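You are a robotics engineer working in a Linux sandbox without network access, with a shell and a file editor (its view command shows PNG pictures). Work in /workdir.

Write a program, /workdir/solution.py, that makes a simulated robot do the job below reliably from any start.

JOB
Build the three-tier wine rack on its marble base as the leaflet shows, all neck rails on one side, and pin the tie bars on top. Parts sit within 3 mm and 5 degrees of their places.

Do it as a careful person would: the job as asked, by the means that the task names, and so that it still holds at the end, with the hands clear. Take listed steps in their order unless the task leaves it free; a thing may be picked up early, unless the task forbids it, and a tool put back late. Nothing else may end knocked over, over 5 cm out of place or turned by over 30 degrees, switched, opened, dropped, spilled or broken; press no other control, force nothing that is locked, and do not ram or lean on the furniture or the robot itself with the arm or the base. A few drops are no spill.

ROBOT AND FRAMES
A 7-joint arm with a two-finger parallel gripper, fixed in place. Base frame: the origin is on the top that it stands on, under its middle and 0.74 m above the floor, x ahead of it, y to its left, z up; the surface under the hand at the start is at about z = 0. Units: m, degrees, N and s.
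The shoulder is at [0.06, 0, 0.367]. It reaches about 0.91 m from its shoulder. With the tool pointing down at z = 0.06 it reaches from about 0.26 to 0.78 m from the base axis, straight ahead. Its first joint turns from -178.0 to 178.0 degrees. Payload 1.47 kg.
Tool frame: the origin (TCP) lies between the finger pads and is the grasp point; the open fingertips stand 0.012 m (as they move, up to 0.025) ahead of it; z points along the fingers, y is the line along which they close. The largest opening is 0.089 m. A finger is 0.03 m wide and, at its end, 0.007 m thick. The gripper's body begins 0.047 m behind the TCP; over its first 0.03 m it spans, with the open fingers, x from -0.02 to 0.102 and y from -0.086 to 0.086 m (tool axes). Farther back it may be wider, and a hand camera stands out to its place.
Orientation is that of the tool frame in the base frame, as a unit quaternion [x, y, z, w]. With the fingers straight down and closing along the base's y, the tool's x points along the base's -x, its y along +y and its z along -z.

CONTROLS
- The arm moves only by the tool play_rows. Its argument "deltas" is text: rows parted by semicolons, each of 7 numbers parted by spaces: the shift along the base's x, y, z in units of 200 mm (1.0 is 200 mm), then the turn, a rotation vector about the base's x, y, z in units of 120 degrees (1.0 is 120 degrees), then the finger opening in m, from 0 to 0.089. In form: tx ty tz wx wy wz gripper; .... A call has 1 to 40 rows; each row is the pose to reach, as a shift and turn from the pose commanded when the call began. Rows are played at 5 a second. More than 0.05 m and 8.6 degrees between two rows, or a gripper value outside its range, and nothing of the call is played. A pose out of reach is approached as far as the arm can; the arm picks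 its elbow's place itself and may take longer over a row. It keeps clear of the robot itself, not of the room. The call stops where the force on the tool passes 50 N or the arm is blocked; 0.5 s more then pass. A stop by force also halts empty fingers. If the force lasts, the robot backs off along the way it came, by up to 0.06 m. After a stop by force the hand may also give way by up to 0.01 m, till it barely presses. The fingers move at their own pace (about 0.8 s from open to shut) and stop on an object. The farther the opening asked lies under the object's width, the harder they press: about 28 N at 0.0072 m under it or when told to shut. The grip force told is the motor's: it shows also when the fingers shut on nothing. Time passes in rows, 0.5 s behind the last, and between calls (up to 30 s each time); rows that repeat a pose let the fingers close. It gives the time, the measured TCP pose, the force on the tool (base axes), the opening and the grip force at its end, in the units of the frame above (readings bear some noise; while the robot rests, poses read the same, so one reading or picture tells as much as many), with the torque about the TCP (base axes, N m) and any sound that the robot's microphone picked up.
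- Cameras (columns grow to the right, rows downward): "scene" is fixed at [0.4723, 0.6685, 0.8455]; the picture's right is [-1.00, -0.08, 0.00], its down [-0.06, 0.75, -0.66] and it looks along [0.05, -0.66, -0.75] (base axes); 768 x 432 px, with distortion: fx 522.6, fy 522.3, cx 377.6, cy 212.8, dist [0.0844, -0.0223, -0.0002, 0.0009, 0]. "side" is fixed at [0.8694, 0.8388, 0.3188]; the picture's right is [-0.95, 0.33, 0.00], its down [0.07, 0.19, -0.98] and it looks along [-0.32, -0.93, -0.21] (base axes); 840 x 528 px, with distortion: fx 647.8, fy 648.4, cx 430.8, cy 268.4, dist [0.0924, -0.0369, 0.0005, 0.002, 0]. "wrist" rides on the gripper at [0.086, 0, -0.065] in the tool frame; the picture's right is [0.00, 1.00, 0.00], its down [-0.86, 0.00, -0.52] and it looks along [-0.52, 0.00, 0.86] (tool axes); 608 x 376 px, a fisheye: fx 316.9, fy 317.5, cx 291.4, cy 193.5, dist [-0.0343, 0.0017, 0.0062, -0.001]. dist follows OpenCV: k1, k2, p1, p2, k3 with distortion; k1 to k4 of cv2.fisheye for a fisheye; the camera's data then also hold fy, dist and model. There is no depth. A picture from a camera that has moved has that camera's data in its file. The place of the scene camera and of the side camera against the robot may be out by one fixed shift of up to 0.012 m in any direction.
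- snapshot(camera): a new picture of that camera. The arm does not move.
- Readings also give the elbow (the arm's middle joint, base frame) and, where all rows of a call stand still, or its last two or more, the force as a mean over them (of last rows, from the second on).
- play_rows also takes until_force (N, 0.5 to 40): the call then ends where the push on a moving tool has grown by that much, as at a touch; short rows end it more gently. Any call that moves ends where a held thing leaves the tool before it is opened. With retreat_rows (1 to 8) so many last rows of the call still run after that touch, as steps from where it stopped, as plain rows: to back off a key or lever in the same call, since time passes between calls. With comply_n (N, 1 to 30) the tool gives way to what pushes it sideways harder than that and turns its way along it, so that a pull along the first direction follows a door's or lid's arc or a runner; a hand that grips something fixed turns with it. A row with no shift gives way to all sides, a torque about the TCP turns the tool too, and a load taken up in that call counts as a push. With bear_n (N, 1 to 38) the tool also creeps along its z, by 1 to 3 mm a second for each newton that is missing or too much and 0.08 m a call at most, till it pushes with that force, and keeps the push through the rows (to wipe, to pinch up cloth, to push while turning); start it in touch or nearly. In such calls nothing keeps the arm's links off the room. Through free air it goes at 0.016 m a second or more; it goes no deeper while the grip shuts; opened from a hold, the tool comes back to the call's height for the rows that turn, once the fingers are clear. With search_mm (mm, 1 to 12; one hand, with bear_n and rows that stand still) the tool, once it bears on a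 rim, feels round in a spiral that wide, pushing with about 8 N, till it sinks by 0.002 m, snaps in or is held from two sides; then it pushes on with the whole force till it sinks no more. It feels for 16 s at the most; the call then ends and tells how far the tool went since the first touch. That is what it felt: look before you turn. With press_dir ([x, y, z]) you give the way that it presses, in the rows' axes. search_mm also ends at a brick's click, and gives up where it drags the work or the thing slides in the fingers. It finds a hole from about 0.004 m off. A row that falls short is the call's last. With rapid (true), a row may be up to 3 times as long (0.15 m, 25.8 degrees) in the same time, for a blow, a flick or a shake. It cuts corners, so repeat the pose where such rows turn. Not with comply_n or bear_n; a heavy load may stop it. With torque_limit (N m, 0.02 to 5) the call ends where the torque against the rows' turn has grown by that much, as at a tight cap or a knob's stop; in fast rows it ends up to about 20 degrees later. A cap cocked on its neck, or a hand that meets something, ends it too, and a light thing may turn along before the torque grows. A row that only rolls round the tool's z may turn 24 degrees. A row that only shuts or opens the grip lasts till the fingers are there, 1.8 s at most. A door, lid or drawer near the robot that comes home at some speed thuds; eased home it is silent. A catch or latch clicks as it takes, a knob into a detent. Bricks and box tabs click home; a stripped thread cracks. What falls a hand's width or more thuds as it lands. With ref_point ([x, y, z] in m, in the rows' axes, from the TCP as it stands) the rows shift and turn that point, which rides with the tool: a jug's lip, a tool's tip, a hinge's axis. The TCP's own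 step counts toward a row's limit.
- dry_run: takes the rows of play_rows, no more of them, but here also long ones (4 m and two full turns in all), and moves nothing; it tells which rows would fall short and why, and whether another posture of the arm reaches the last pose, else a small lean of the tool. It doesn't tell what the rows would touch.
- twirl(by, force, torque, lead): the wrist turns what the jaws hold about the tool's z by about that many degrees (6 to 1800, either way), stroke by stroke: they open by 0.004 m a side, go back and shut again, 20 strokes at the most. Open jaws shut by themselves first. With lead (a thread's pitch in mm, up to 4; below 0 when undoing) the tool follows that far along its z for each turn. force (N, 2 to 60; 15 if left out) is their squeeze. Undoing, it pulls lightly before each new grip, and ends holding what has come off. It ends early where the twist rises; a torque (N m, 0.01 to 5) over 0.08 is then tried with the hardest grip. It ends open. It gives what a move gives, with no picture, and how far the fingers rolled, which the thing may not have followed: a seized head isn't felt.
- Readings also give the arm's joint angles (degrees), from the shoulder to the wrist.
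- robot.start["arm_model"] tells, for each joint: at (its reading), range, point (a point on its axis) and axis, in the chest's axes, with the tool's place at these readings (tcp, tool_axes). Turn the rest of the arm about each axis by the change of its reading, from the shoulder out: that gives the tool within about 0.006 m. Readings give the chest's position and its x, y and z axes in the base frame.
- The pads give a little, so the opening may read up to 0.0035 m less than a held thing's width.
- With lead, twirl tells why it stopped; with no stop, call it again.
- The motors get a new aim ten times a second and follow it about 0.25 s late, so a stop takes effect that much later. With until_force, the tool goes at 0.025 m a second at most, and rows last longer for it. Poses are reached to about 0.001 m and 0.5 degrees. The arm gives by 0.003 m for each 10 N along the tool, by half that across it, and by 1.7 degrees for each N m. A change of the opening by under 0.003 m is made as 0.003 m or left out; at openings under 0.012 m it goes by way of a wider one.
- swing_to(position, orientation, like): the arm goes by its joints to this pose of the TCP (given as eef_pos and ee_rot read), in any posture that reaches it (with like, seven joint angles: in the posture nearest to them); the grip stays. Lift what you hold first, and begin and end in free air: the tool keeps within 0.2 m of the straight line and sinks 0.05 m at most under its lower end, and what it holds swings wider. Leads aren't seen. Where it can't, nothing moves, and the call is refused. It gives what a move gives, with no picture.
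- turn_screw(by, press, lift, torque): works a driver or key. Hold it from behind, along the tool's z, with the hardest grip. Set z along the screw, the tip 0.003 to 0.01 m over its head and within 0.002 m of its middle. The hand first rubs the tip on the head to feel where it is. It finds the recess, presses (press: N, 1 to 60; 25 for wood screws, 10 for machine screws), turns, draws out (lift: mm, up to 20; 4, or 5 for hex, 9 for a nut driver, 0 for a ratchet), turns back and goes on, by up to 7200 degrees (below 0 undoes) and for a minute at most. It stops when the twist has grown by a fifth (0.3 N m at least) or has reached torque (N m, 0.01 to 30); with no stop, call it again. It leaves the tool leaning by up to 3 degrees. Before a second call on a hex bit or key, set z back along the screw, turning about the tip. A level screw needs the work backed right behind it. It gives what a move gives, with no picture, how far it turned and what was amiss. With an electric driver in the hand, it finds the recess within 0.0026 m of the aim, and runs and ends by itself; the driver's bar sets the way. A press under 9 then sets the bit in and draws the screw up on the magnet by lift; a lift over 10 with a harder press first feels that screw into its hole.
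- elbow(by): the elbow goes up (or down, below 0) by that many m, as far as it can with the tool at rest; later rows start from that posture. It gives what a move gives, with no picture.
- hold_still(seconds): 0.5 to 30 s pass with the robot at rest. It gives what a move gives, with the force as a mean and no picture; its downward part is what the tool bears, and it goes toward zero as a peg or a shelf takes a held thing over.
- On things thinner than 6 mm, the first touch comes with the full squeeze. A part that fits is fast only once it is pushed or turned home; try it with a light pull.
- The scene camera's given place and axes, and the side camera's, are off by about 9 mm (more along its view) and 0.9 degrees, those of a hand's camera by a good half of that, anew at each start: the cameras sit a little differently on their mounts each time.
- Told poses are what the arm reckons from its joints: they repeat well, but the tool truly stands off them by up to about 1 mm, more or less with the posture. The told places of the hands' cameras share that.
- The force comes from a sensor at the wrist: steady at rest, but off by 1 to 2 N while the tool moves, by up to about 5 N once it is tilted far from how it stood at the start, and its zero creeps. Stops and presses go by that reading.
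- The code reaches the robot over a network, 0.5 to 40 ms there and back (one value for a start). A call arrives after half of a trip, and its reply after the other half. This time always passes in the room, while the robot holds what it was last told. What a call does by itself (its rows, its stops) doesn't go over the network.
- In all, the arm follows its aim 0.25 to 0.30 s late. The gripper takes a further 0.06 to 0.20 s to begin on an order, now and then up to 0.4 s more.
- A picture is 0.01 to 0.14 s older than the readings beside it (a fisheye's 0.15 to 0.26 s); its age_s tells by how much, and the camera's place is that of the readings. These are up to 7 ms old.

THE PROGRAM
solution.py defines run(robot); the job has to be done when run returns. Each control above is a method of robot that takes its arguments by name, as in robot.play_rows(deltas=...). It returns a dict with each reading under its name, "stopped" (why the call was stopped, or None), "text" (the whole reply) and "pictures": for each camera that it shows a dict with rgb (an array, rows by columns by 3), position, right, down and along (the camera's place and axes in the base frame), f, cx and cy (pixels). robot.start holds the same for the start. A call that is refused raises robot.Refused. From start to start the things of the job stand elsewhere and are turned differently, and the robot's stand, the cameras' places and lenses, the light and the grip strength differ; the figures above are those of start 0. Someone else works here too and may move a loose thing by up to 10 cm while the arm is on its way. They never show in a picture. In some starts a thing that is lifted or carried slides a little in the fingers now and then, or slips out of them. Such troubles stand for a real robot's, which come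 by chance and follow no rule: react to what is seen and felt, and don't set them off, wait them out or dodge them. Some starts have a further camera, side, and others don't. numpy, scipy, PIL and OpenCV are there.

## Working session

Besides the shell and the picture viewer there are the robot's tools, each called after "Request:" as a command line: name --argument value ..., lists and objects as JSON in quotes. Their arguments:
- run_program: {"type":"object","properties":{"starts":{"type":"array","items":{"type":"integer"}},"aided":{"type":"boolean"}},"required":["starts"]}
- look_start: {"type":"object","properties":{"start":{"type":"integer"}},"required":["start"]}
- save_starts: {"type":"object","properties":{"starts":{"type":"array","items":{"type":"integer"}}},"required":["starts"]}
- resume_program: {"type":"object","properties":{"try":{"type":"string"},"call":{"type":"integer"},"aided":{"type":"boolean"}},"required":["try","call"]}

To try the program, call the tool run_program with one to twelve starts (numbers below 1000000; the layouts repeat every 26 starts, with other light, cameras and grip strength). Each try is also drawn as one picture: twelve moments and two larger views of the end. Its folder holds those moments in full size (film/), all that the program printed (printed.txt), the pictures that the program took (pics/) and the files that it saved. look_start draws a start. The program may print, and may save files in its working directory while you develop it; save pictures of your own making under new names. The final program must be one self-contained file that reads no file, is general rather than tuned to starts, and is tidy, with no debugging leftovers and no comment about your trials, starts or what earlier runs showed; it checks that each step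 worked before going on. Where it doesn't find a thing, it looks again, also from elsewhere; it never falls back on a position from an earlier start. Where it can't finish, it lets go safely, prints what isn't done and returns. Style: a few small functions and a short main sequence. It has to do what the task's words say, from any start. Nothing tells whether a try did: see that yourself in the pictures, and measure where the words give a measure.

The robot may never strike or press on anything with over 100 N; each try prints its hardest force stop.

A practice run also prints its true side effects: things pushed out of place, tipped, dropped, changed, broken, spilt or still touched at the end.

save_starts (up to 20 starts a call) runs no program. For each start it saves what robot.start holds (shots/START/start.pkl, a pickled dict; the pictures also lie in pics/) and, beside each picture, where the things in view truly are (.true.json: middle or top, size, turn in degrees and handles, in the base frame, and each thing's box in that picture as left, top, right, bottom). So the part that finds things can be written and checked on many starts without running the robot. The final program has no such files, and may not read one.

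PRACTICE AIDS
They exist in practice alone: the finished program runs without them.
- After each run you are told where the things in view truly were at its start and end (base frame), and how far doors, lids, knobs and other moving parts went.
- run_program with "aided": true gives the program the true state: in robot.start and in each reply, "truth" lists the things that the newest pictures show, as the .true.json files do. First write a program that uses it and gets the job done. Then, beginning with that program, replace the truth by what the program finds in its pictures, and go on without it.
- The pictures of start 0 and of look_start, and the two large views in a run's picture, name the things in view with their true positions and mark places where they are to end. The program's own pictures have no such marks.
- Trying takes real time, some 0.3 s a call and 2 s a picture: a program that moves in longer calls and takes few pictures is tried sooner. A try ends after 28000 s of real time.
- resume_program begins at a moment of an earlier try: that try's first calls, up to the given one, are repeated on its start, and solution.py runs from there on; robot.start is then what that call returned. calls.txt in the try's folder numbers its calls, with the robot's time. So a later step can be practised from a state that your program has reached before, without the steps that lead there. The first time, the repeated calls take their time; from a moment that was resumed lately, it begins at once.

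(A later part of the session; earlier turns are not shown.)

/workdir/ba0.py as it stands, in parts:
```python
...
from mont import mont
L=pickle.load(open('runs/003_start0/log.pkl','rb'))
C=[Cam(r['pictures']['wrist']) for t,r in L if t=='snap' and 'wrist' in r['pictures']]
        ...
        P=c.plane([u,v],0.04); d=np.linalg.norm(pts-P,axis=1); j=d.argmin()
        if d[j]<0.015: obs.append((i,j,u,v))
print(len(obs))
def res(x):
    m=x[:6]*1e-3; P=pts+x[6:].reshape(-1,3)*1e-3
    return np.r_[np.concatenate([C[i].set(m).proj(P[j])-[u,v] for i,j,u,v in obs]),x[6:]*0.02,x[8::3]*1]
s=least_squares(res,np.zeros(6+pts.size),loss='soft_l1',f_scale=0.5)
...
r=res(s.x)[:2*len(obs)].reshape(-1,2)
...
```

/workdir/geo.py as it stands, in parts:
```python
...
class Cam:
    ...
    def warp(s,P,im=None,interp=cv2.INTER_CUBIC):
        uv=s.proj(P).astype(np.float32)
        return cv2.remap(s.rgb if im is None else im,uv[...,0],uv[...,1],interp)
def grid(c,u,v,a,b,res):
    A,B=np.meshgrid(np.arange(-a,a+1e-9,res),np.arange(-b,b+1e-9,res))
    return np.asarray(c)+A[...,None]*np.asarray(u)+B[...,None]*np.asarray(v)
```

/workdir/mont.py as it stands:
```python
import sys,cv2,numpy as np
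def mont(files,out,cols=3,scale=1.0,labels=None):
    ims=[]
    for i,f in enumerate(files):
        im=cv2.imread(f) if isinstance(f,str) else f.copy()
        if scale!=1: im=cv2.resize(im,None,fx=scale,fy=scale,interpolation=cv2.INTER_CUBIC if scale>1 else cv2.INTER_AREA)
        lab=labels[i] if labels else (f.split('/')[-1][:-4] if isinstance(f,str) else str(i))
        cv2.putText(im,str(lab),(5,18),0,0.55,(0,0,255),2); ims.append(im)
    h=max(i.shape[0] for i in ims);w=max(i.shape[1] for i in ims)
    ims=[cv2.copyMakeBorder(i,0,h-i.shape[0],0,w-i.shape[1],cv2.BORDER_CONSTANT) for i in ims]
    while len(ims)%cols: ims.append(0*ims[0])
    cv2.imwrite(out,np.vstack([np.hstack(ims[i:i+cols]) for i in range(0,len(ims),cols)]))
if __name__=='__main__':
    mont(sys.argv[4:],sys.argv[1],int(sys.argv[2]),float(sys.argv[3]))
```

Request:
run_program --starts '[0]' --aided true

```text
start 0: the program ran to its end; ended at 86 s after 75 calls; force stops 0; side effects: none; picture: runs/004_start0/film.png
truly, at the start (base frame, m): marble base middle [0.462, -0.002, 0.018], turned -139.0 degrees; neck rail middle [0.441, 0.267, 0.02], turned 24.0 degrees; belly rail middle [0.746, 0.135, 0.02], turned -156.0 degrees; rack post middle [0.384, -0.182, 0.053], turned -138.0 degrees; rack post middle [0.346, -0.217, 0.053], turned -138.0 degrees; rack post middle [0.307, -0.252, 0.053], turned -138.0 degrees; rack post middle [0.269, -0.287, 0.053], turned -138.0 degrees; neck rail middle [0.637, 0.244, 0.02], turned -120.0 degrees; belly rail middle [0.757, 0.026, 0.02], turned 49.0 degrees; rack post middle [0.419, -0.221, 0.053], turned -138.0 degrees; rack post middle [0.381, -0.255, 0.053], turned -138.0 degrees; rack post middle [0.342, -0.29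, 0.053], turned -138.0 degrees; rack post middle [0.303, -0.325, 0.053], turned -138.0 degrees; neck rail middle [0.683, 0.184, 0.02], turned -138.0 degrees; belly rail middle [0.648, -0.24, 0.02], turned 118.0 degrees; tie bar middle [0.14, -0.335, 0.007], turned 174.0 degrees
truly, at the end (base frame, m): marble base middle [0.462, -0.002, 0.018], turned -139.0 degrees; neck rail middle [0.441, 0.267, 0.02], turned 24.0 degrees; belly rail middle [0.746, 0.135, 0.02], turned -156.0 degrees; rack post middle [0.384, -0.182, 0.053], turned -138.0 degrees; rack post middle [0.346, -0.217, 0.053], turned -138.0 degrees; rack post middle [0.307, -0.252, 0.053], turned -138.0 degrees; rack post middle [0.269, -0.287, 0.053], turned -138.0 degrees; neck rail middle [0.637, 0.244, 0.02], turned -120.0 degrees; belly rail middle [0.757, 0.026, 0.02], turned 49.0 degrees; rack post middle [0.419, -0.221, 0.053], turned -138.0 degrees; rack post middle [0.381, -0.255, 0.053], turned -138.0 degrees; rack post middle [0.342, -0.29, 0.053], turned -138.0 degrees; rack post middle [0.303, -0.325, 0.053], turned -138.0 degrees; neck rail middle [0.683, 0.184, 0.02], turned -138.0 degrees; belly rail middle [0.648, -0.24, 0.02], turned 118.0 degrees; tie bar middle [0.14, -0.335, 0.007], turned 174.0 degrees
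 {'mean force': [-0.1, 0.16, 0.2]}
   err [-0.16 -0.71 -0.38] [ 0.23  0.12 -0.  ]
move 60.4 [0.4565, 0.0027, 0.146] [0.902, -0.412, 0.12, 0.051] F [-0.2, 0.2, 0.5] T [-0.02, -0.02, 0.01] g 0.0888 0.0 None {'mean force': [-0.19, 0.2, 0.3]}
   err [-0.59 -0.64 -0.26] [ 0.28 -0.28 -0.05]
move 64.0 [0.4524, -0.0067, 0.1942] [-0.348, 0.928, -0.049, -0.121] F [-0.2, 0.2, 0.2] T [-0.03, -0.04, 0.02] g 0.0888 0.1 None {'mean force': [-0.26, 0.2, 0.25]}
   err [-0.34 -0.39 -0.08] [-0.29 -0.25  0.16]
move 66.3 [0.3424, -0.2065, 0.2243] [-0.345, 0.929, -0.046, -0.125] F [-0.2, 0.3, 0.2] T [-0.06, -0.03, 0.02] g 0.0888 0.0 None {'mean force': [-0.3, -0.02, 0.21]}
   err [-0.34 -0.19  0.02] [-0.17  0.26 -0.26]
move 69.5 [0.3549, -0.2086, 0.2238] [0.857, -0.497, 0.116, 0.064] F [-0.1, 0.1, 0.3] T [-0.03, -0.01, 0.0] g 0.0888 0.1 None {'mean force': [-0.17, 0.11, 0.32]}
   err [ 0.09 -0.27 -0.48] [-0.04 -0.39 -0.18]
move 73.0 [0.358, -0.196, 0.2244] [0.958, 0.254, 0.128, -0.036] F [-0.1, 0.2, 0.2] T [-0.03, 0.0, -0.02] g 0.0888 0.1 None {'mean force': [0.0, 0.25, 0.21]}
   err [-0.33 -0.81  0.12] [ 0.34 -0.13 -0.27]
move 75.6 [0.4879, -0.0008, 0.143] [1.0, -0.001, 0.0, 0.001] F [0.0, 0.2, 0.1] T [-0.02, 0.0, 0.0] g 0.0888 0.0 None {'mean force': [0.07, 0.33, 0.03]}
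   err [-0.5 -0.8 -0.1] [-0.11  0.   -0.11]
move 77.5 [0.4879, -0.0008, 0.1429] [1.0, -0.001, 0.0, 0.001] F [0.0, 0.1, 0.1] T [0.0, 0.0, 0.0] g 0.06 0.0 None {'mean force': [-0.05, 0.11, 0.11]}
   err [-0.5 -0.8 -0.2] [-0.11  0.   -0.11]
move 79.3 [0.4879, -0.0008, 0.1429] [1.0, -0.001, 0.0, 0.001] F [0.0, 0.2, 0.0] T [-0.02, 0.0, 0.0] g 0.04 0.1 None {'mean force': [-0.05, 0.11, 0.12]}
   err [-0.5 -0.8 -0.2] [-0.11  0.   -0.11]
move 80.9 [0.4878, -0.0008, 0.1429] [1.0, -0.001, 0.0, 0.001] F [0.0, 0.0, 0.1] T [0.0, 0.0, 0.0] g 0.0301 0.2 None {'mean force': [-0.07, 0.09, 0.12]}
   err [-0.6 -0.8 -0.2] [-0.11  0.   -0.11]
move 82.5 [0.4878, -0.0008, 0.1428] [1.0, -0.001, 0.0, 0.001] F [-0.1, 0.1, 0.2] T [-0.01, 0.0, 0.0] g 0.0221 0.1 None {'mean force': [-0.08, 0.09, 0.11]}
   err [-0.6 -0.8 -0.3] [-0.11  0.   -0.11]
move 84.1 [0.4878, -0.0008, 0.1428] [1.0, -0.001, 0.0, 0.001] F [-0.1, 0.1, 0.1] T [-0.01, 0.0, 0.0] g 0.0099 0.1 None {'mean force': [-0.09, 0.09, 0.11]}
   err [-0.6 -0.8 -0.3] [-0.11  0.   -0.11]
move 85.9 [0.4878, -0.0008, 0.1428] [1.0, -0.001, 0.0, 0.001] F [-0.2, 0.1, 0.1] T [-0.01, -0.02, -0.01] g 0.0 22.0 None {'mean force': [-0.08, 0.09, 0.13]}
   err [-0.6 -0.8 -0.3] [-0.11  0.   -0.11]
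```

```bash
cd /workdir && cut -c1-200 runs/004_start0/printed.txt | head -64; sed -i 's/003_start0/004_start0/' ba0.py && python3 ba0.py
```

```text
swing 3.6 [0.4502, 0.0004, 0.2999] [1.0, 0.002, -0.001, 0.001] F [-0.1, 0.1, 0.1] T [-0.02, -0.01, 0.0] g 0.0888 0.1 None {}
move 5.5 [0.6299, 0.1697, 0.2318] [1.0, -0.001, 0.0, 0.0] F [-0.1, 0.2, 0.7] T [-0.05, -0.03, 0.0] g 0.0888 0.0 None {}
   err [-0.1 -0.3  0.3] [ 0.    0.   -0.11]
still 6.5 [0.6296, 0.1697, 0.2314] [1.0, -0.001, 0.001, 0.0] F [0.0, 0.3, 0.3] T [-0.04, 0.0, 0.0] g 0.0888 0.2 None {'mean force': [0.01, 0.19, 0.19]}
still 7.6 [0.6296, 0.1697, 0.2314] [1.0, -0.001, 0.001, 0.0] F [0.1, 0.2, 0.3] T [-0.04, 0.01, 0.0] g 0.0888 0.1 None {'mean force': [0.01, 0.19, 0.2]}
still 8.6 [0.6296, 0.1697, 0.2314] [1.0, -0.001, 0.001, 0.0] F [0.1, 0.1, 0.2] T [-0.02, 0.01, 0.0] g 0.0888 0.0 None {'mean force': [0.01, 0.18, 0.17]}
move 12.8 [0.5247, 0.1089, 0.2311] [-0.499, 0.866, 0.0, 0.001] F [0.2, 0.3, 0.0] T [-0.05, 0.03, 0.0] g 0.0888 0.1 None {'mean force': [0.12, 0.31, -0.01]}
   err [-0.3  -0.48 -0.4 ] [ 0.06 -0.1  -0.1 ]
move 14.9 [0.5722, 0.101, 0.2311] [0.764, -0.645, -0.001, -0.001] F [-0.1, 0.2, 0.1] T [-0.03, -0.02, 0.0] g 0.0888 0.0 None {'mean force': [0.03, 0.2, 0.06]}
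   err [ 0.04 -0.06 -0.4 ] [ 0.16  0.01 -0.34]
move 17.3 [0.6135, 0.1244, 0.2317] [0.939, -0.344, 0.0, -0.001] F [-0.1, 0.1, 0.2] T [-0.02, -0.01, 0.0] g 0.0888 0.1 None {'mean force': [-0.07, 0.07, 0.03]}
   err [-0.12 -0.6   0.2 ] [ 0.11 -0.04 -0.24]
move 19.6 [0.6298, 0.17, 0.2314] [1.0, -0.002, 0.001, 0.0] F [-0.3, 0.1, 0.1] T [-0.02, -0.04, 0.0] g 0.0888 0.0 None {'mean force': [-0.09, 0.22, 0.14]}
   err [-0.2  0.  -0.1] [ 0.   -0.11 -0.23]
move 22.0 [0.6136, 0.2141, 0.2313] [0.941, 0.339, 0.001, 0.001] F [0.1, 0.2, 0.2] T [-0.03, 0.01, 0.0] g 0.0888 0.0 None {'mean force': [0.01, 0.18, 0.15]}
   err [-0.02 -0.9  -0.2 ] [-0.07 -0.15 -0.38]
move 24.4 [0.5719, 0.2388, 0.232] [0.767, 0.641, 0.0, 0.0] F [-0.1, 0.3, 0.1] T [-0.04, -0.01, -0.01] g 0.0888 0.2 None {'mean force': [-0.06, 0.27, 0.11]}
   err [-0.26 -0.14  0.5 ] [ 0.    0.   -0.23]
move 26.5 [0.5247, 0.2302, 0.2318] [0.502, 0.865, 0.0, -0.001] F [-0.1, 0.3, 0.1] T [-0.06, -0.02, 0.0] g 0.0888 0.1 None {'mean force': [-0.15, 0.27, 0.1]}
   err [-0.3  -0.42  0.3 ] [ 0.06  0.1  -0.26]
move 28.9 [0.4937, 0.1933, 0.2316] [0.175, 0.985, 0.0, 0.0] F [0.0, 0.4, 0.1] T [-0.06, 0.01, -0.01] g 0.0888 0.1 None {'mean force': [-0.09, 0.29, 0.09]}
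   err [-0.52 -0.64  0.1 ] [ 0.    0.   -0.15]
move 31.2 [0.5508, 0.1851, 0.1459] [0.5, 0.866, -0.001, -0.002] F [-0.2, 0.1, 0.0] T [-0.01, -0.03, 0.0] g 0.0888 0.1 None {'mean force': [0.01, 0.1, -0.11]}
   err [-0.2  -0.49 -0.1 ] [ 0.02  0.26 -0.  ]
move 34.4 [0.5737, 0.1812, 0.146] [0.94, 0.34, 0.0, -0.003] F [-0.2, 0.1, 0.0] T [-0.02, -0.02, 0.0] g 0.0888 0.1 None {'mean force': [-0.08, 0.07, 0.08]}
   err [-0.09 -0.37 -0.  ] [ 0.32  0.12 -0.23]
move 37.5 [0.5739, 0.1582, 0.1462] [0.94, -0.342, 0.0, -0.002] F [-0.1, 0.2, 0.1] T [-0.04, -0.02, 0.0] g 0.0888 0.1 None {'mean force': [-0.14, 0.27, 0.07]}
   err [ 0.11 -0.23  0.2 ] [ 0.22 -0.08  0.01]
move 40.7 [0.5506, 0.1537, 0.1461] [-0.499, 0.867, 0.0, 0.001] F [-0.1, 0.1, 0.0] T [-0.02, -0.01, -0.01] g 0.0888 0.1 None {'mean force': [-0.04, 0.13, 0.17]}
   err [-0.4  -0.71  0.1 ] [ 0.06 -0.1  -0.16]
move 42.5 [0.5647, 0.1774, 0.1945] [-0.49, 0.854, -0.087, -0.151] F [-0.2, 0.2, -0.1] T [-0.06, -0.04, 0.03] g 0.0888 0.0 None {'mean force': [-0.35, 0.15, 0.19]}
   err [-0.06 -0.85 -0.33] [-0.08  0.01 -0.3 ]
move 44.6 [0.5195, 0.0994, 0.1723] [-0.493, 0.861, 0.063, 0.111] F [0.0, 0.3, 0.1] T [-0.04, 0.01, -0.01] g 0.0888 0.1 None {'mean force': [-0.05, 0.11, 0.15]}
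   err [ 0.   -0.45  0.01] [-0.32  0.12 -0.42]
move 48.0 [0.5423, 0.184, 0.1932] [0.917, -0.336, 0.205, 0.072] F [-0.2, 0.1, 0.2] T [-0.01, -0.02, 0.0] g 0.0888 0.0 None {'mean force': [-0.13, 0.18, 0.26]}
   err [-0.09 -0.78 -0.21] [ 0.2  -0.27 -0.17]
move 50.7 [0.5381, 0.1615, 0.1935] [0.961, 0.166, 0.216, -0.039] F [0.1, 0.3, 0.4] T [-0.02, 0.04, -0.02] g 0.0888 0.0 None {'mean force': [0.06, 0.17, 0.42]}
   err [-0.3  -0.64  0.09] [ 0.3  -0.28 -0.36]
move 54.1 [0.5641, 0.1471, 0.1929] [0.63, 0.745, 0.141, -0.167] F [0.0, 0.3, 0.4] T [-0.04, 0.01, -0.01] g 0.0888 0.1 None {'mean force': [-0.02, 0.27, 0.27]}
   err [ 0.11 -0.26 -0.51] [ 0.25  0.06 -0.43]
move 56.8 [0.4671, 0.0056, 0.1939] [0.929, 0.347, 0.122, -0.048] F [0.0, 0.4, 0.3] T [-0.04, 0.0, -0.02] g 0.0888 0.3 None {'mean force': [-0.1, 0.16, 0.2]}
   err [-0.16 -0.71 -0.38] [ 0.23  0.12 -0.  ]
move 60.4 [0.4565, 0.0027, 0.146] [0.902, -0.412, 0.12, 0.051] F [-0.2, 0.2, 0.5] T [-0.02, -0.02, 0.01] g 0.0888 0.0 None {'mean force': [-0.19, 0.2, 0.3]}
   err [-0.59 -0.64 -0.26] [ 0.28 -0.28 -0.05]
move 64.0 [0.4524, -0.0067, 0.1942] [-0.348, 0.928, -0.049, -0.121] F [-0.2, 0.2, 0.2] T [-0.03, -0.04, 0.02] g 0.0888 0.1 None {'mean force': [-0.26, 0.2, 0.25]}
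   err [-0.34 -0.39 -0.08] [-0.29 -0.25  0.16]
move 66.3 [0.3424, -0.2065, 0.2243] [-0.345, 0.929, -0.046, -0.125] F [-0.2, 0.3, 0.2] T [-0.06, -0.03, 0.02] g 0.0888 0.0 None {'mean force': [-0.3, -0.02, 0.21]}
   err [-0.34 -0.19  0.02] [-0.17  0.26 -0.26]
move 69.5 [0.3549, -0.2086, 0.2238] [0.857, -0.497, 0.116, 0.064] F [-0.1, 0.1, 0.3] T [-0.03, -0.01, 0.0] g 0.0888 0.1 None {'mean force': [-0.17, 0.11, 0.32]}
   err [ 0.09 -0.27 -0.48] [-0.04 -0.39 -0.18]
move 73.0 [0.358, -0.196, 0.2244] [0.958, 0.254, 0.128, -0.036] F [-0.1, 0.2, 0.2] T [-0.03, 0.0, -0.02] g 0.0888 0.1 None {'mean force': [0.0, 0.25, 0.21]}
   err [-0.33 -0.81  0.12] [ 0.34 -0.13 -0.27]
move 75.6 [0.4879, -0.0008, 0.143] [1.0, -0.001, 0.0, 0.001] F [0.0, 0.2, 0.1] T [-0.02, 0.0, 0.0] g 0.0888 0.0 None {'mean force': [0.07, 0.33, 0.03]}
   err [-0.5 -0.8 -0.1] [-0.11  0.   -0.11]
move 77.5 [0.4879, -0.0008, 0.1429] [1.0, -0.001, 0.0, 0.001] F [0.0, 0.1, 0.1] T [0.0, 0.0, 0.0] g 0.06 0.0 None {'mean force': [-0.05, 0.11, 0.11]}
   err [-0.5 -0.8 -0.2] [-0.11  0.   -0.11]
move 79.3 [0.4879, -0.0008, 0.1429] [1.0, -0.001, 0.0, 0.001] F [0.0, 0.2, 0.0] T [-0.02, 0.0, 0.0] g 0.04 0.1 None {'mean force': [-0.05, 0.11, 0.12]}
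   err [-0.5 -0.8 -0.2] [-0.11  0.   -0.11]
move 80.9 [0.4878, -0.0008, 0.1429] [1.0, -0.001, 0.0, 0.001] F [0.0, 0.0, 0.1] T [0.0, 0.0, 0.0] g 0.0301 0.2 None {'mean force': [-0.07, 0.09, 0.12]}
   err [-0.6 -0.8 -0.2] [-0.11  0.   -0.11]
move 82.5 [0.4878, -0.0008, 0.1428] [1.0, -0.001, 0.0, 0.001] F [-0.1, 0.1, 0.2] T [-0.01, 0.0, 0.0] g 0.0221 0.1 None {'mean force': [-0.08, 0.09, 0.11]}
   err [-0.6 -0.8 -0.3] [-0.11  0.   -0.11]
move 84.1 [0.4878, -0.0008, 0.1428] [1.0, -0.001, 0.0, 0.001] F [-0.1, 0.1, 0.1] T [-0.01, 0.0, 0.0] g 0.0099 0.1 None {'mean force': [-0.09, 0.09, 0.11]}
   err [-0.6 -0.8 -0.3] [-0.11  0.   -0.11]
115
[-5.13016059  0.45691874 13.77082042] [-0.32048185 -0.27061846  1.15944114]
[[-2.  -0.6 -0.2]
 [ 3.7  0.8 -0.2]
 [ 3.5  1.1 -0. ]
 [-1.4 -0.6  0.1]
 [ 2.4  2.4 -0.2]
 [-1.7 -1.9 -0.1]
 [-0.1 -2.7  0.1]
 [ 2.8  2.   0.1]
 [ 3.4  1.2 -0.1]
 [-1.  -2.7  0.2]
 [ 1.9 -3.6  0.1]
 [ 0.   0.   0. ]]
[0.20422254 0.20488147 0.20424098 0.2045616  0.20411607 0.20591519]
0 [(5, [0.6, 2.7]), (8, [-1.4, 2.3]), (4, [-1.0, 2.2]), (0, [0.5, 1.9])]
1 [(5, [-0.2, 0.1]), (2, [0.0, 0.3]), (8, [0.1, 0.3]), (4, [0.1, 0.3]), (0, [0.1, 0.3])]
2 [(5, [-0.2, 0.0]), (2, [-0.0, 0.2]), (8, [0.0, 0.3]), (4, [0.0, 0.3]), (0, [-0.0, 0.3])]
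3 [(5, [-0.2, 0.0]), (2, [0.1, 0.3]), (8, [0.1, 0.3]), (4, [0.1, 0.3]), (0, [0.0, 0.3])]
4 [(7, [-0.0, -0.1]), (1, [0.2, 0.2]), (8, [0.1, -0.0]), (2, [0.0, -0.2]), (4, [0.2, -0.2]), (0, [0.0, -0.0])]
5 [(2, [-0.1, 0.1]), (6, [-0.2, -0.1]), (8, [-0.0, -0.0]), (3, [-0.2, -0.0]), (4, [0.1, -0.1]), (9, [0.3, -0.1]), (0, [0.1, -0.1])]
6 [(2, [-0.4, 0.1]), (9, [-0.3, 0.2]), (8, [-0.2, 0.2]), (4, [-0.2, 0.2]), (5, [-0.2, 0.0]), (0, [0.0, 0.3])]
7 [(5, [-0.3, -0.1]), (2, [-0.0, 0.0]), (8, [0.0, 0.1]), (4, [0.0, 0.1]), (0, [-0.0, 0.2])]
8 [(0, [-0.1, 0.1]), (4, [0.0, 0.1]), (8, [-0.0, 0.2])]
9 [(0, [-0.0, -0.3]), (9, [-0.1, -0.1]), (1, [0.1, 0.1]), (4, [-0.0, -0.3]), (8, [0.0, -0.3])]
10 [(1, [-0.1, 0.0]), (0, [0.1, -0.2]), (5, [-0.1, -0.1]), (9, [-0.2, -0.3]), (4, [0.1, -0.4]), (8, [0.2, -0.4]), (2, [0.3, -0.6])]
11 [(0, [-0.1, 0.1]), (4, [0.2, -0.4]), (5, [-0.4, 0.0]), (8, [0.2, -0.1]), (2, [0.4, -0.2])]
12 [(4, [-0.0, 0.1]), (8, [0.1, -0.2])]
13 [(0, [0.3, -0.3]), (4, [0.5, -0.0]), (8, [0.3, -0.1])]
14 [(8, [-0.2, -0.2]), (9, [-0.2, -0.3]), (4, [-0.2, 0.0]), (5, [-0.2, -0.5]), (0, [0.0, -0.2])]
15 [(8, [-0.5, -0.0]), (2, [-0.3, -0.1]), (4, [-0.4, -0.1])]
16 [(7, [0.0, 0.1]), (8, [0.0, -0.1]), (2, [0.1, -0.1]), (4, [0.1, -0.2]), (6, [0.4, -0.1]), (3, [0.2, -0.1])]
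17 [(1, [-0.2, 0.3]), (8, [-0.5, -0.1]), (2, [-0.6, -0.1]), (4, [-0.5, -0.2]), (0, [-0.5, -0.0])]
18 [(2, [0.0, 0.1]), (9, [0.2, -0.0]), (8, [0.1, 0.1]), (4, [0.0, 0.0]), (5, [0.1, -0.2]), (0, [0.1, 0.1])]
19 [(8, [0.3, 0.2]), (4, [0.3, 0.0]), (0, [0.2, -0.1])]
20 [(0, [0.7, -0.2]), (1, [0.3, -0.2]), (4, [0.4, -0.1]), (8, [0.2, -0.3])]
21 [(1, [0.1, 0.3])]
22 [(2, [-0.2, -0.3]), (8, [-0.0, -0.2]), (4, [-0.0, -0.2])]
23 [(10, [-0.2, 0.3])]
24 [(10, [0.3, -0.4])]
25 [(10, [0.2, -0.1])]
26 []
27 [(4, [0.0, -0.1])]
28 [(4, [-0.1, -0.0])]
29 [(4, [-0.1, -0.0])]
30 [(4, [-0.0, -0.0])]
31 [(4, [-0.1, 0.0])]
32 [(4, [-0.0, 0.0]), (1, [0.2, 0.2])]
33 [(4, [-0.0, 0.0])]
```

```bash
cd /workdir && sed -i 's/0\.105/0.102/g; s/if d\[j\]<0.015:/if d[j]<0.02 and i>0:/; s/x\[8::3\]\*1\]/x[8::3]*ZP]/; s/^def res(x):/import sys;ZP=float(sys.argv[1])\ndef res(x):/; s/^for i in range(len(C)): print.*/print(r.std(0))/' ba0.py && python3 ba0.py 0.001; python3 ba0.py 1
cat > meas.py <<'E'
from geo import *
from mont import mont
m=np.load('m0.npy')
L=pickle.load(open('runs/004_start0/log.pkl','rb'))
C=[Cam(r['pictures']['wrist'],m) for t,r in L if t=='snap' and 'wrist' in r['pictures']]
S=[r['pictures']['side']['rgb'] for t,r in L if t=='snap' and 'side' in r['pictures']]
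mont([c.rgb[...,::-1] for c in C[27:]],'v/a.png',3,0.85)
mont([s[150:330,380:600,::-1] for s in S],'v/b.png',3,2.3)
E
python3 meas.py
```

```text
125
[-5.0554494   0.56071138 13.83312273] [-0.29149405 -0.28419342  1.15257113]
[[ 0.7  0.6 -0.3]
 [ 0.9 -0.4 -0.3]
 [ 0.8 -0.2 -0. ]
 [ 0.7  0.4  0.7]
 [ 0.9 -0.2 -0.3]
 [-0.3  0.7 -0.2]
 [ 0.8 -0.6  1.2]
 [ 0.8 -0.3  0.2]
 [ 1.1 -0.8 -0.1]
 [ 1.1 -0.7  0.3]
 [ 0.2 -1.   0.5]
 [ 0.   0.   0. ]]
[0.20420618 0.2041528  0.2042138  0.20376116 0.20401587 0.20302066]
[0.20702243 0.20183459]
125
[-5.0607954   0.59562233 13.79765938] [-0.28811844 -0.28267308  1.15381918]
[[ 0.7  0.6 -0.2]
 [ 0.9 -0.4 -0.2]
 [ 0.8 -0.2  0. ]
 [ 1.4  0.7  0. ]
 [ 0.9 -0.2 -0.2]
 [-0.3  0.7 -0.1]
 [ 1.9 -0.4  0.1]
 [ 0.9 -0.4  0.1]
 [ 1.1 -0.8 -0.1]
 [ 1.2 -0.7  0.2]
 [ 0.5 -1.   0.1]
 [ 0.   0.   0. ]]
[0.20416962 0.20490261 0.20417822 0.20467132 0.20413115 0.2029266 ]
[0.20791682 0.20667782]
```

View /workdir/v/a.png

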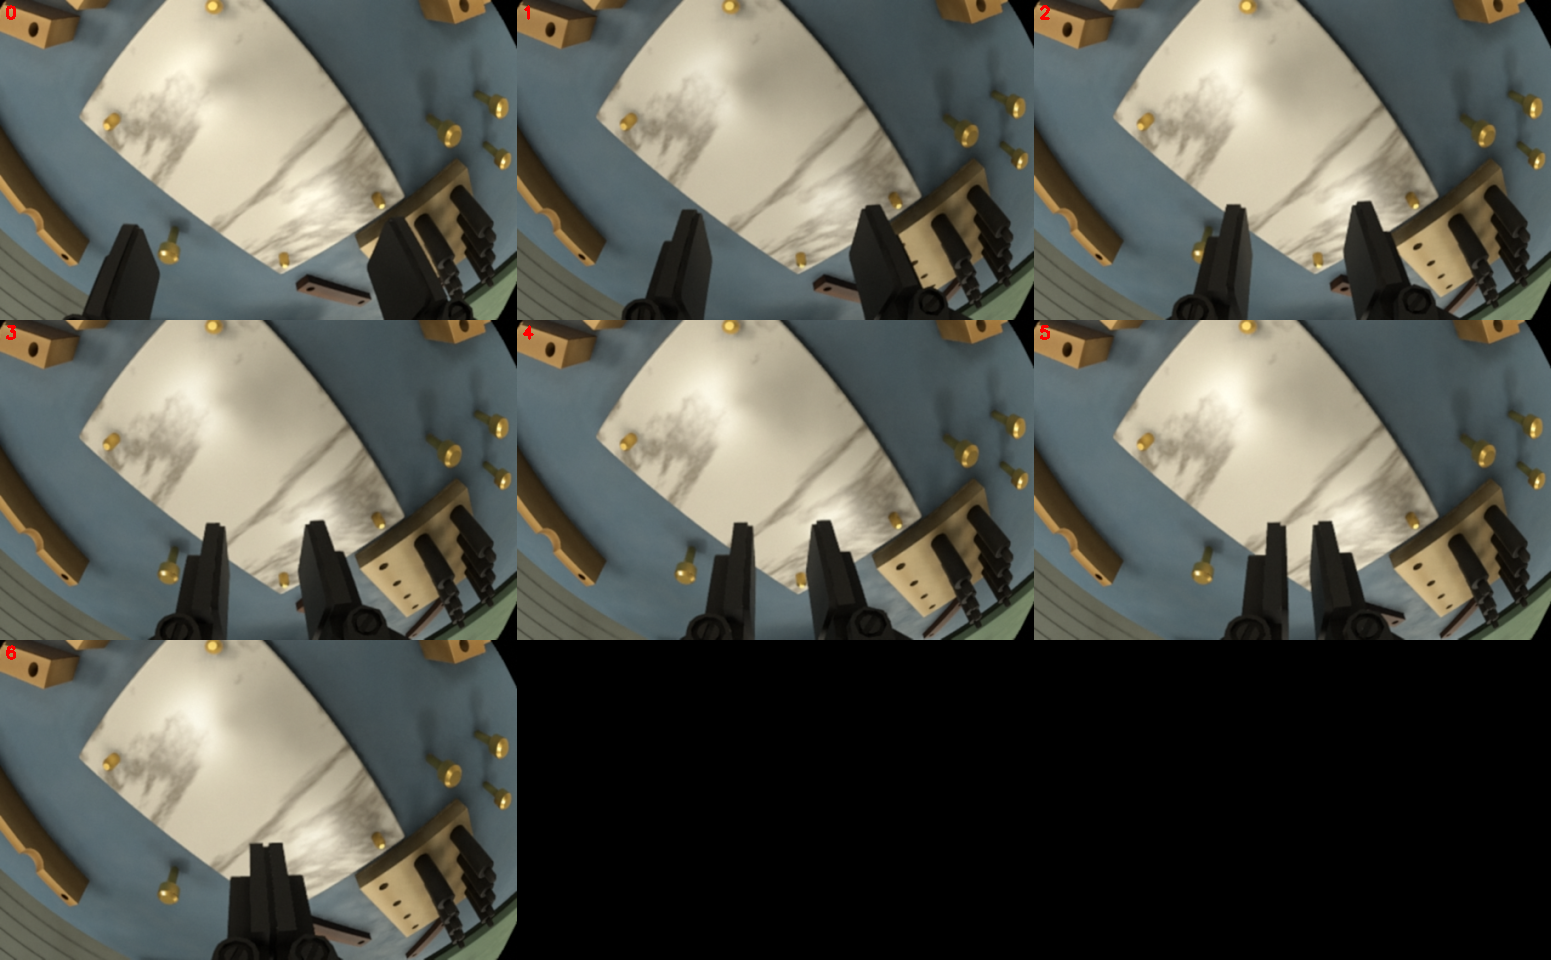

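View /workdir/v/b.png

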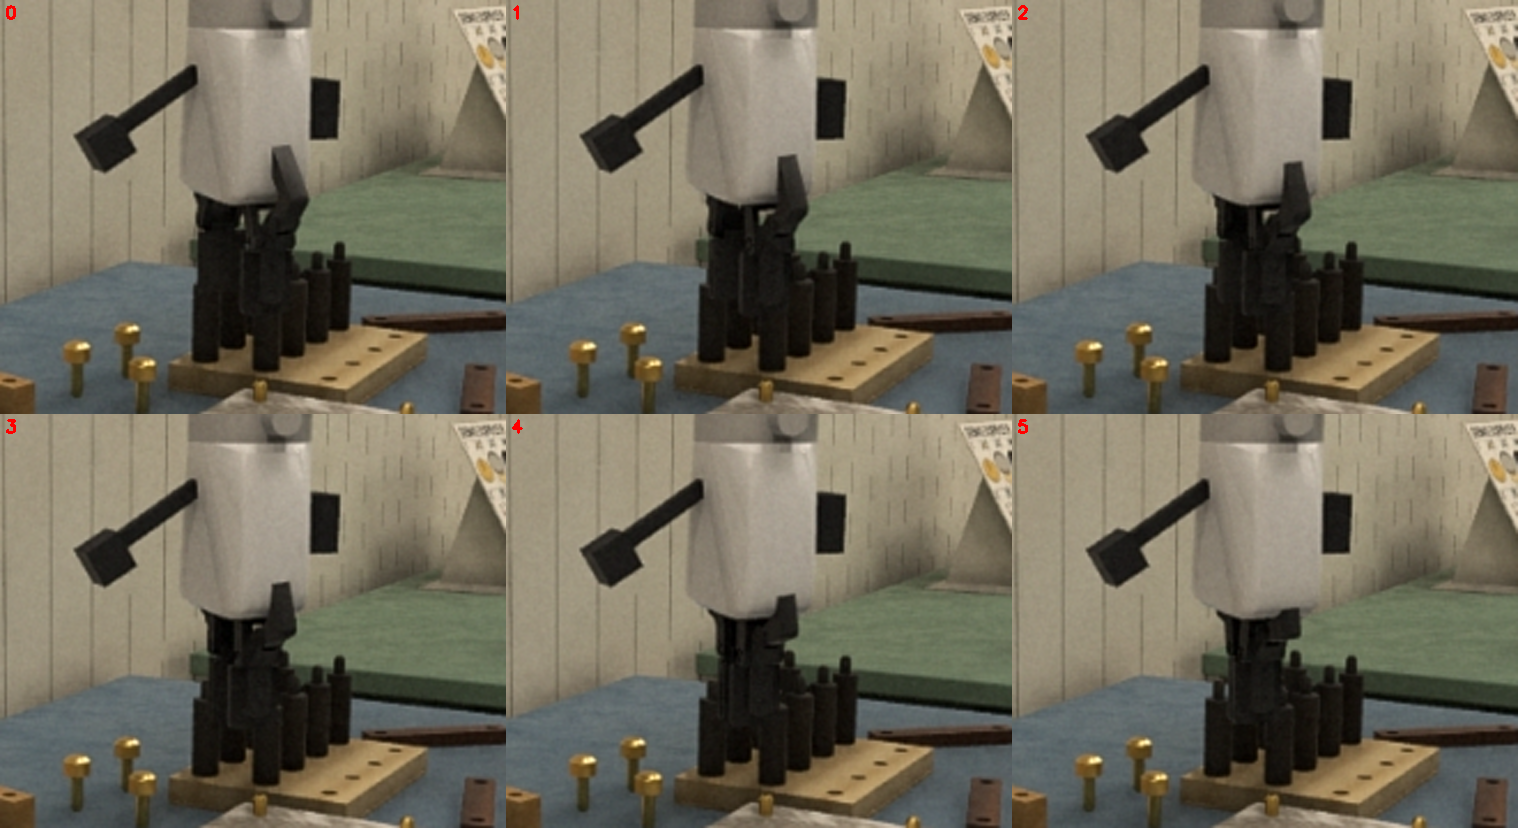

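```bash
cd /workdir && cat > meas.py <<'E'
from geo import *
from mont import mont
from scipy.optimize import least_squares
m=np.load('m0.npy')
def load(run): return [Cam(r['pictures']['wrist'],m) for t,r in pickle.load(open(f'runs/{run}/log.pkl','rb')) if t=='snap' and 'wrist' in r['pictures']]
C=load('004_start0');D=load('003_start0')
def view(c,ctr,u,v,a,b,res=0.0002,step=0.005,gain=1.0):
    im=c.warp(grid(ctr,u,v,a,b,res))[...,::-1].astype(np.float32)*gain
    im=np.clip(im,0,255).astype(np.uint8).copy()
    H,W=im.shape[:2]
    for k in range(-60,61):
        x=int(round((k*step+a)/res));y=int(round((k*step+b)/res))
        for j in range(-60,61):
            yy=int(round((j*step+b)/res))
            if 0<=x<W and 0<=yy<H: cv2.circle(im,(x,yy),2 if (k%2==0 and j%2==0) else 1,(0,0,255) if k==0 or j==0 else (0,255,0),-1)
    return im
def U(d): a=np.radians(d);return np.array([np.cos(a),np.sin(a),0])
Z=np.array([0,0,1.])
if __name__=='__main__':
    n=np.array([0.4418,0.2671,0.02]);b=np.array([0.6485,-0.2405,0.02])
    ims=[view(D[8],n+U(114)*0.011,U(24),-Z,0.13,0.03),view(D[11],b+U(28)*0.011,U(118),-Z,0.13,0.03),view(D[6],n+Z*0.02,U(24),U(-66),0.13,0.02),view(D[10],b+Z*0.02,U(118),U(28),0.13,0.02),
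      view(D[16],[0.268,-0.118,0.014],U(-120),U(150),0.13,0.03)]
    mont(ims,'v/a.png',1)
    ims=[view(C[i],[0.4625,-0.002,0.02],U(41),U(-49),0.15,0.1,0.0004,0.01) for i in (21,22,23)]+[view(C[i],[0.33,-0.235,0.022],U(42),U(-48),0.15,0.1,0.0004,0.01) for i in (24,25,26)]
    mont(ims,'v/b.png',2)
E
python3 meas.py
```

```text
(no output)
```

View /workdir/v/a.png

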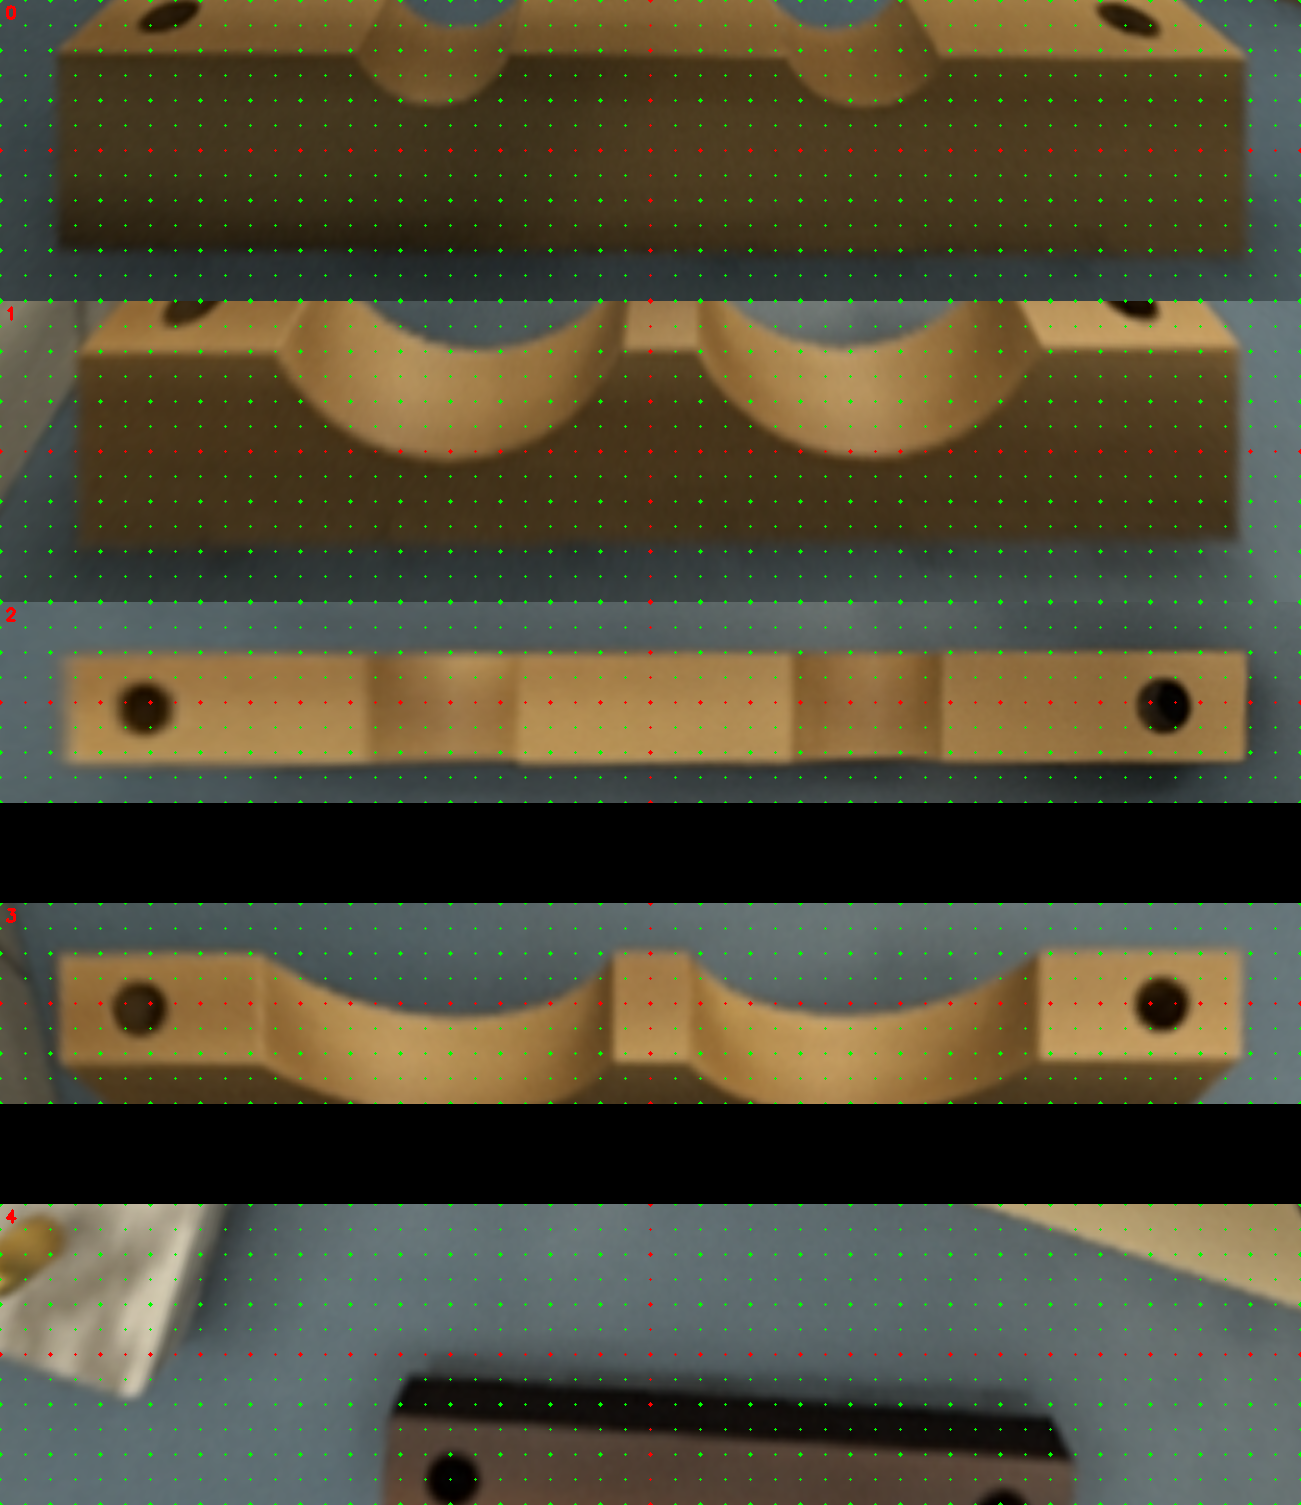

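View /workdir/v/b.png

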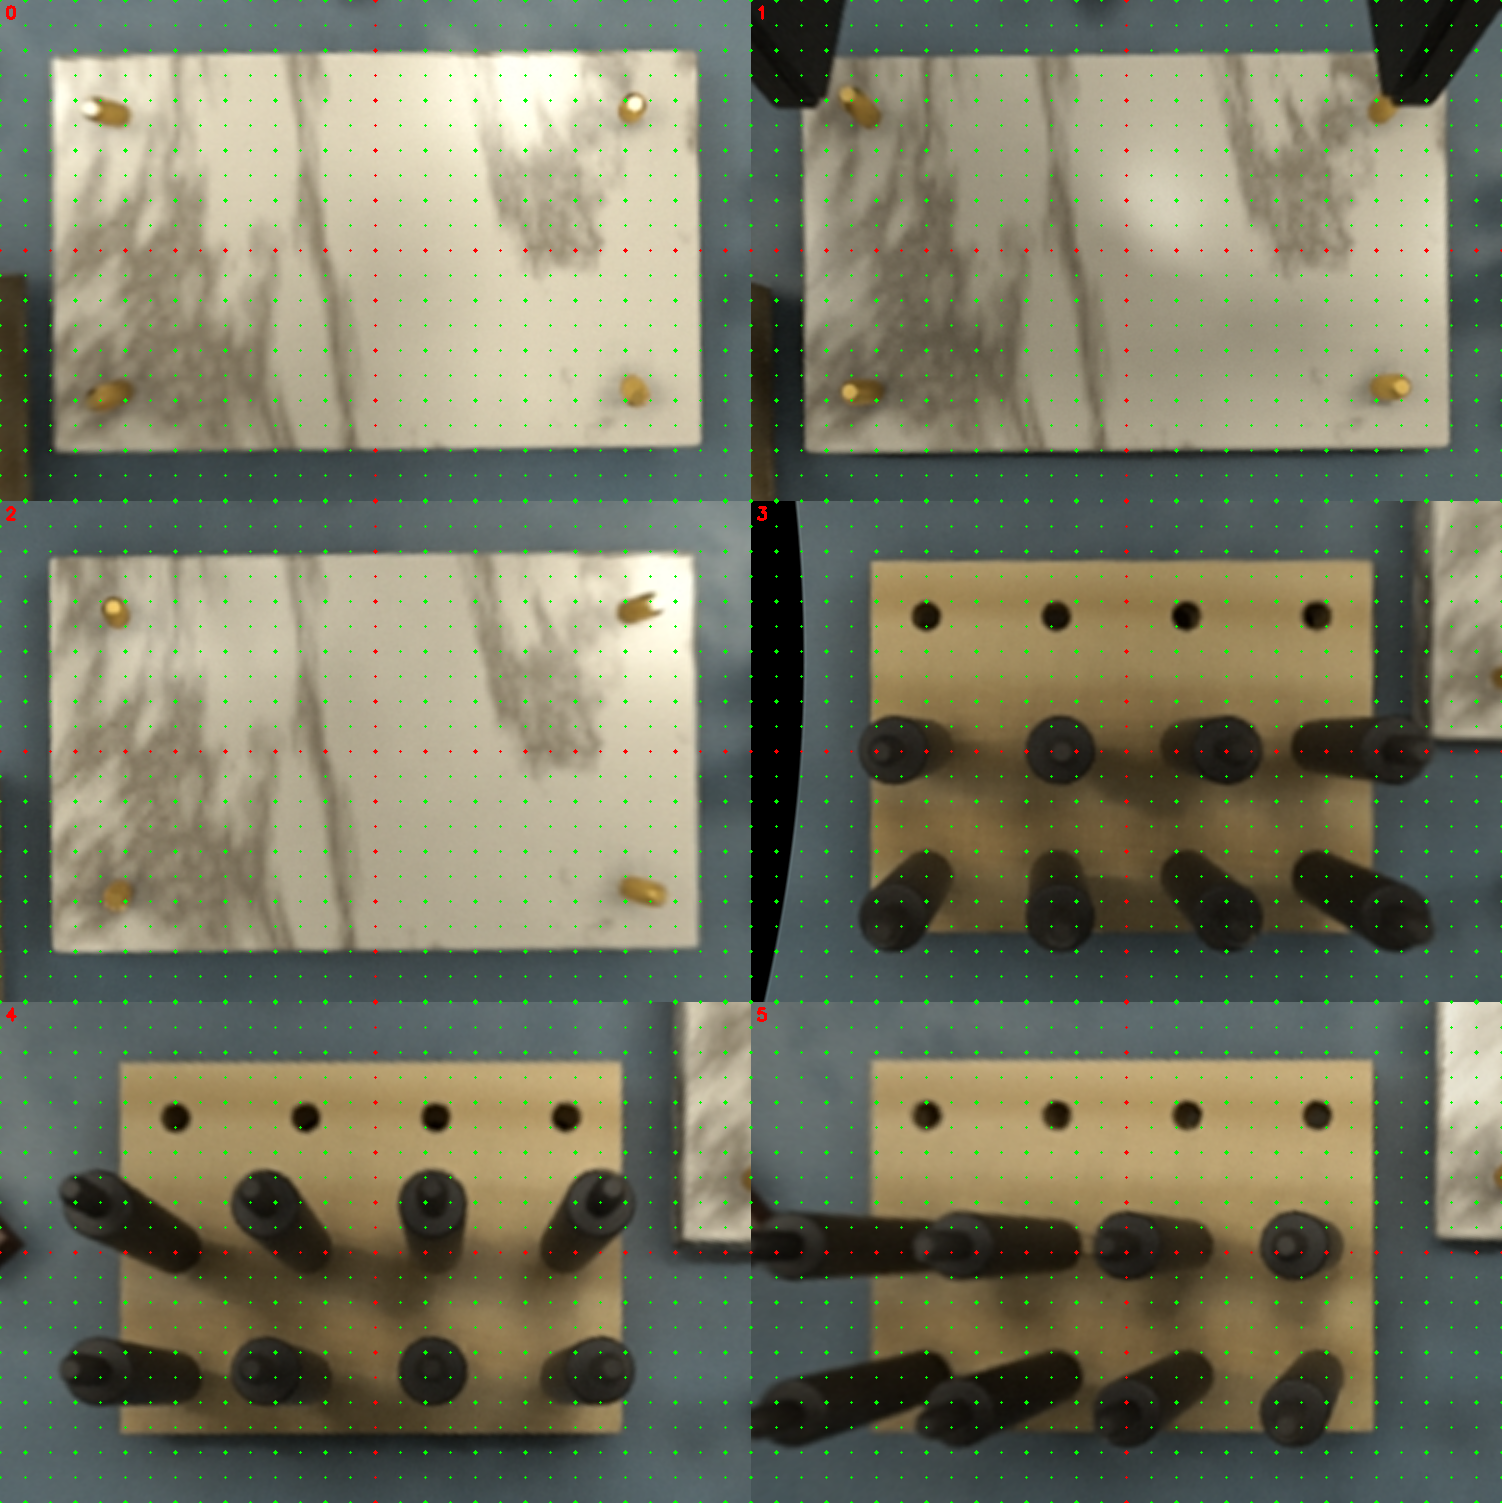

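```bash
cd /workdir && cat > meas2.py <<'E'
from meas import *
def side(c,p,zc,a=0.02,b=0.035,gain=1.0):
    d=np.array([p[0],p[1],0])-c.t*[1,1,0];d/=np.linalg.norm(d);u=np.cross(d,Z)
    return view(c,[p[0],p[1],zc],u,-Z,a,b,0.00015,0.005,gain)
def tri(obs):
    A=np.zeros((3,3));b=np.zeros(3)
    for c,uv in obs:
        d=c.ray(np.array(uv,float));M=np.eye(3)-np.outer(d,d);A+=M;b+=M@c.t
    return np.linalg.solve(A,b)
pin=tri([(D[17],((1210-790)/1.3,(1213-978)/1.3)),(D[18],(470/1.3,(1727-1467)/1.3)),(D[19],((1267-790)/1.3,(1749-1467)/1.3)),(D[3],((1081-790)/1.3,(912-489)/1.3))])
print(pin)
ims=[side(c,pin,0.025) for c in (D[19],D[18],D[4],D[8],C[27])]
mont(ims,'v/a.png',5)
H=np.array([0.33,-0.235,0])+U(42)*(-0.0015)
post=H+U(42)*0.078+U(-48)*(-0.002)
ims=[side(c,post,0.055,0.02,0.055,2.5) for c in (D[14],D[12],D[2],D[11])]
B=np.array([0.4625,-0.002,0]);st=B+U(41)*0.102+U(131)*0.055
ims+=[side(c,st,0.03,0.02,0.055) for c in (D[4],)]
mont(ims,'v/b.png',5)
E
python3 meas2.py
```

```text
[0.37234448 0.08363927 0.04232521]
```

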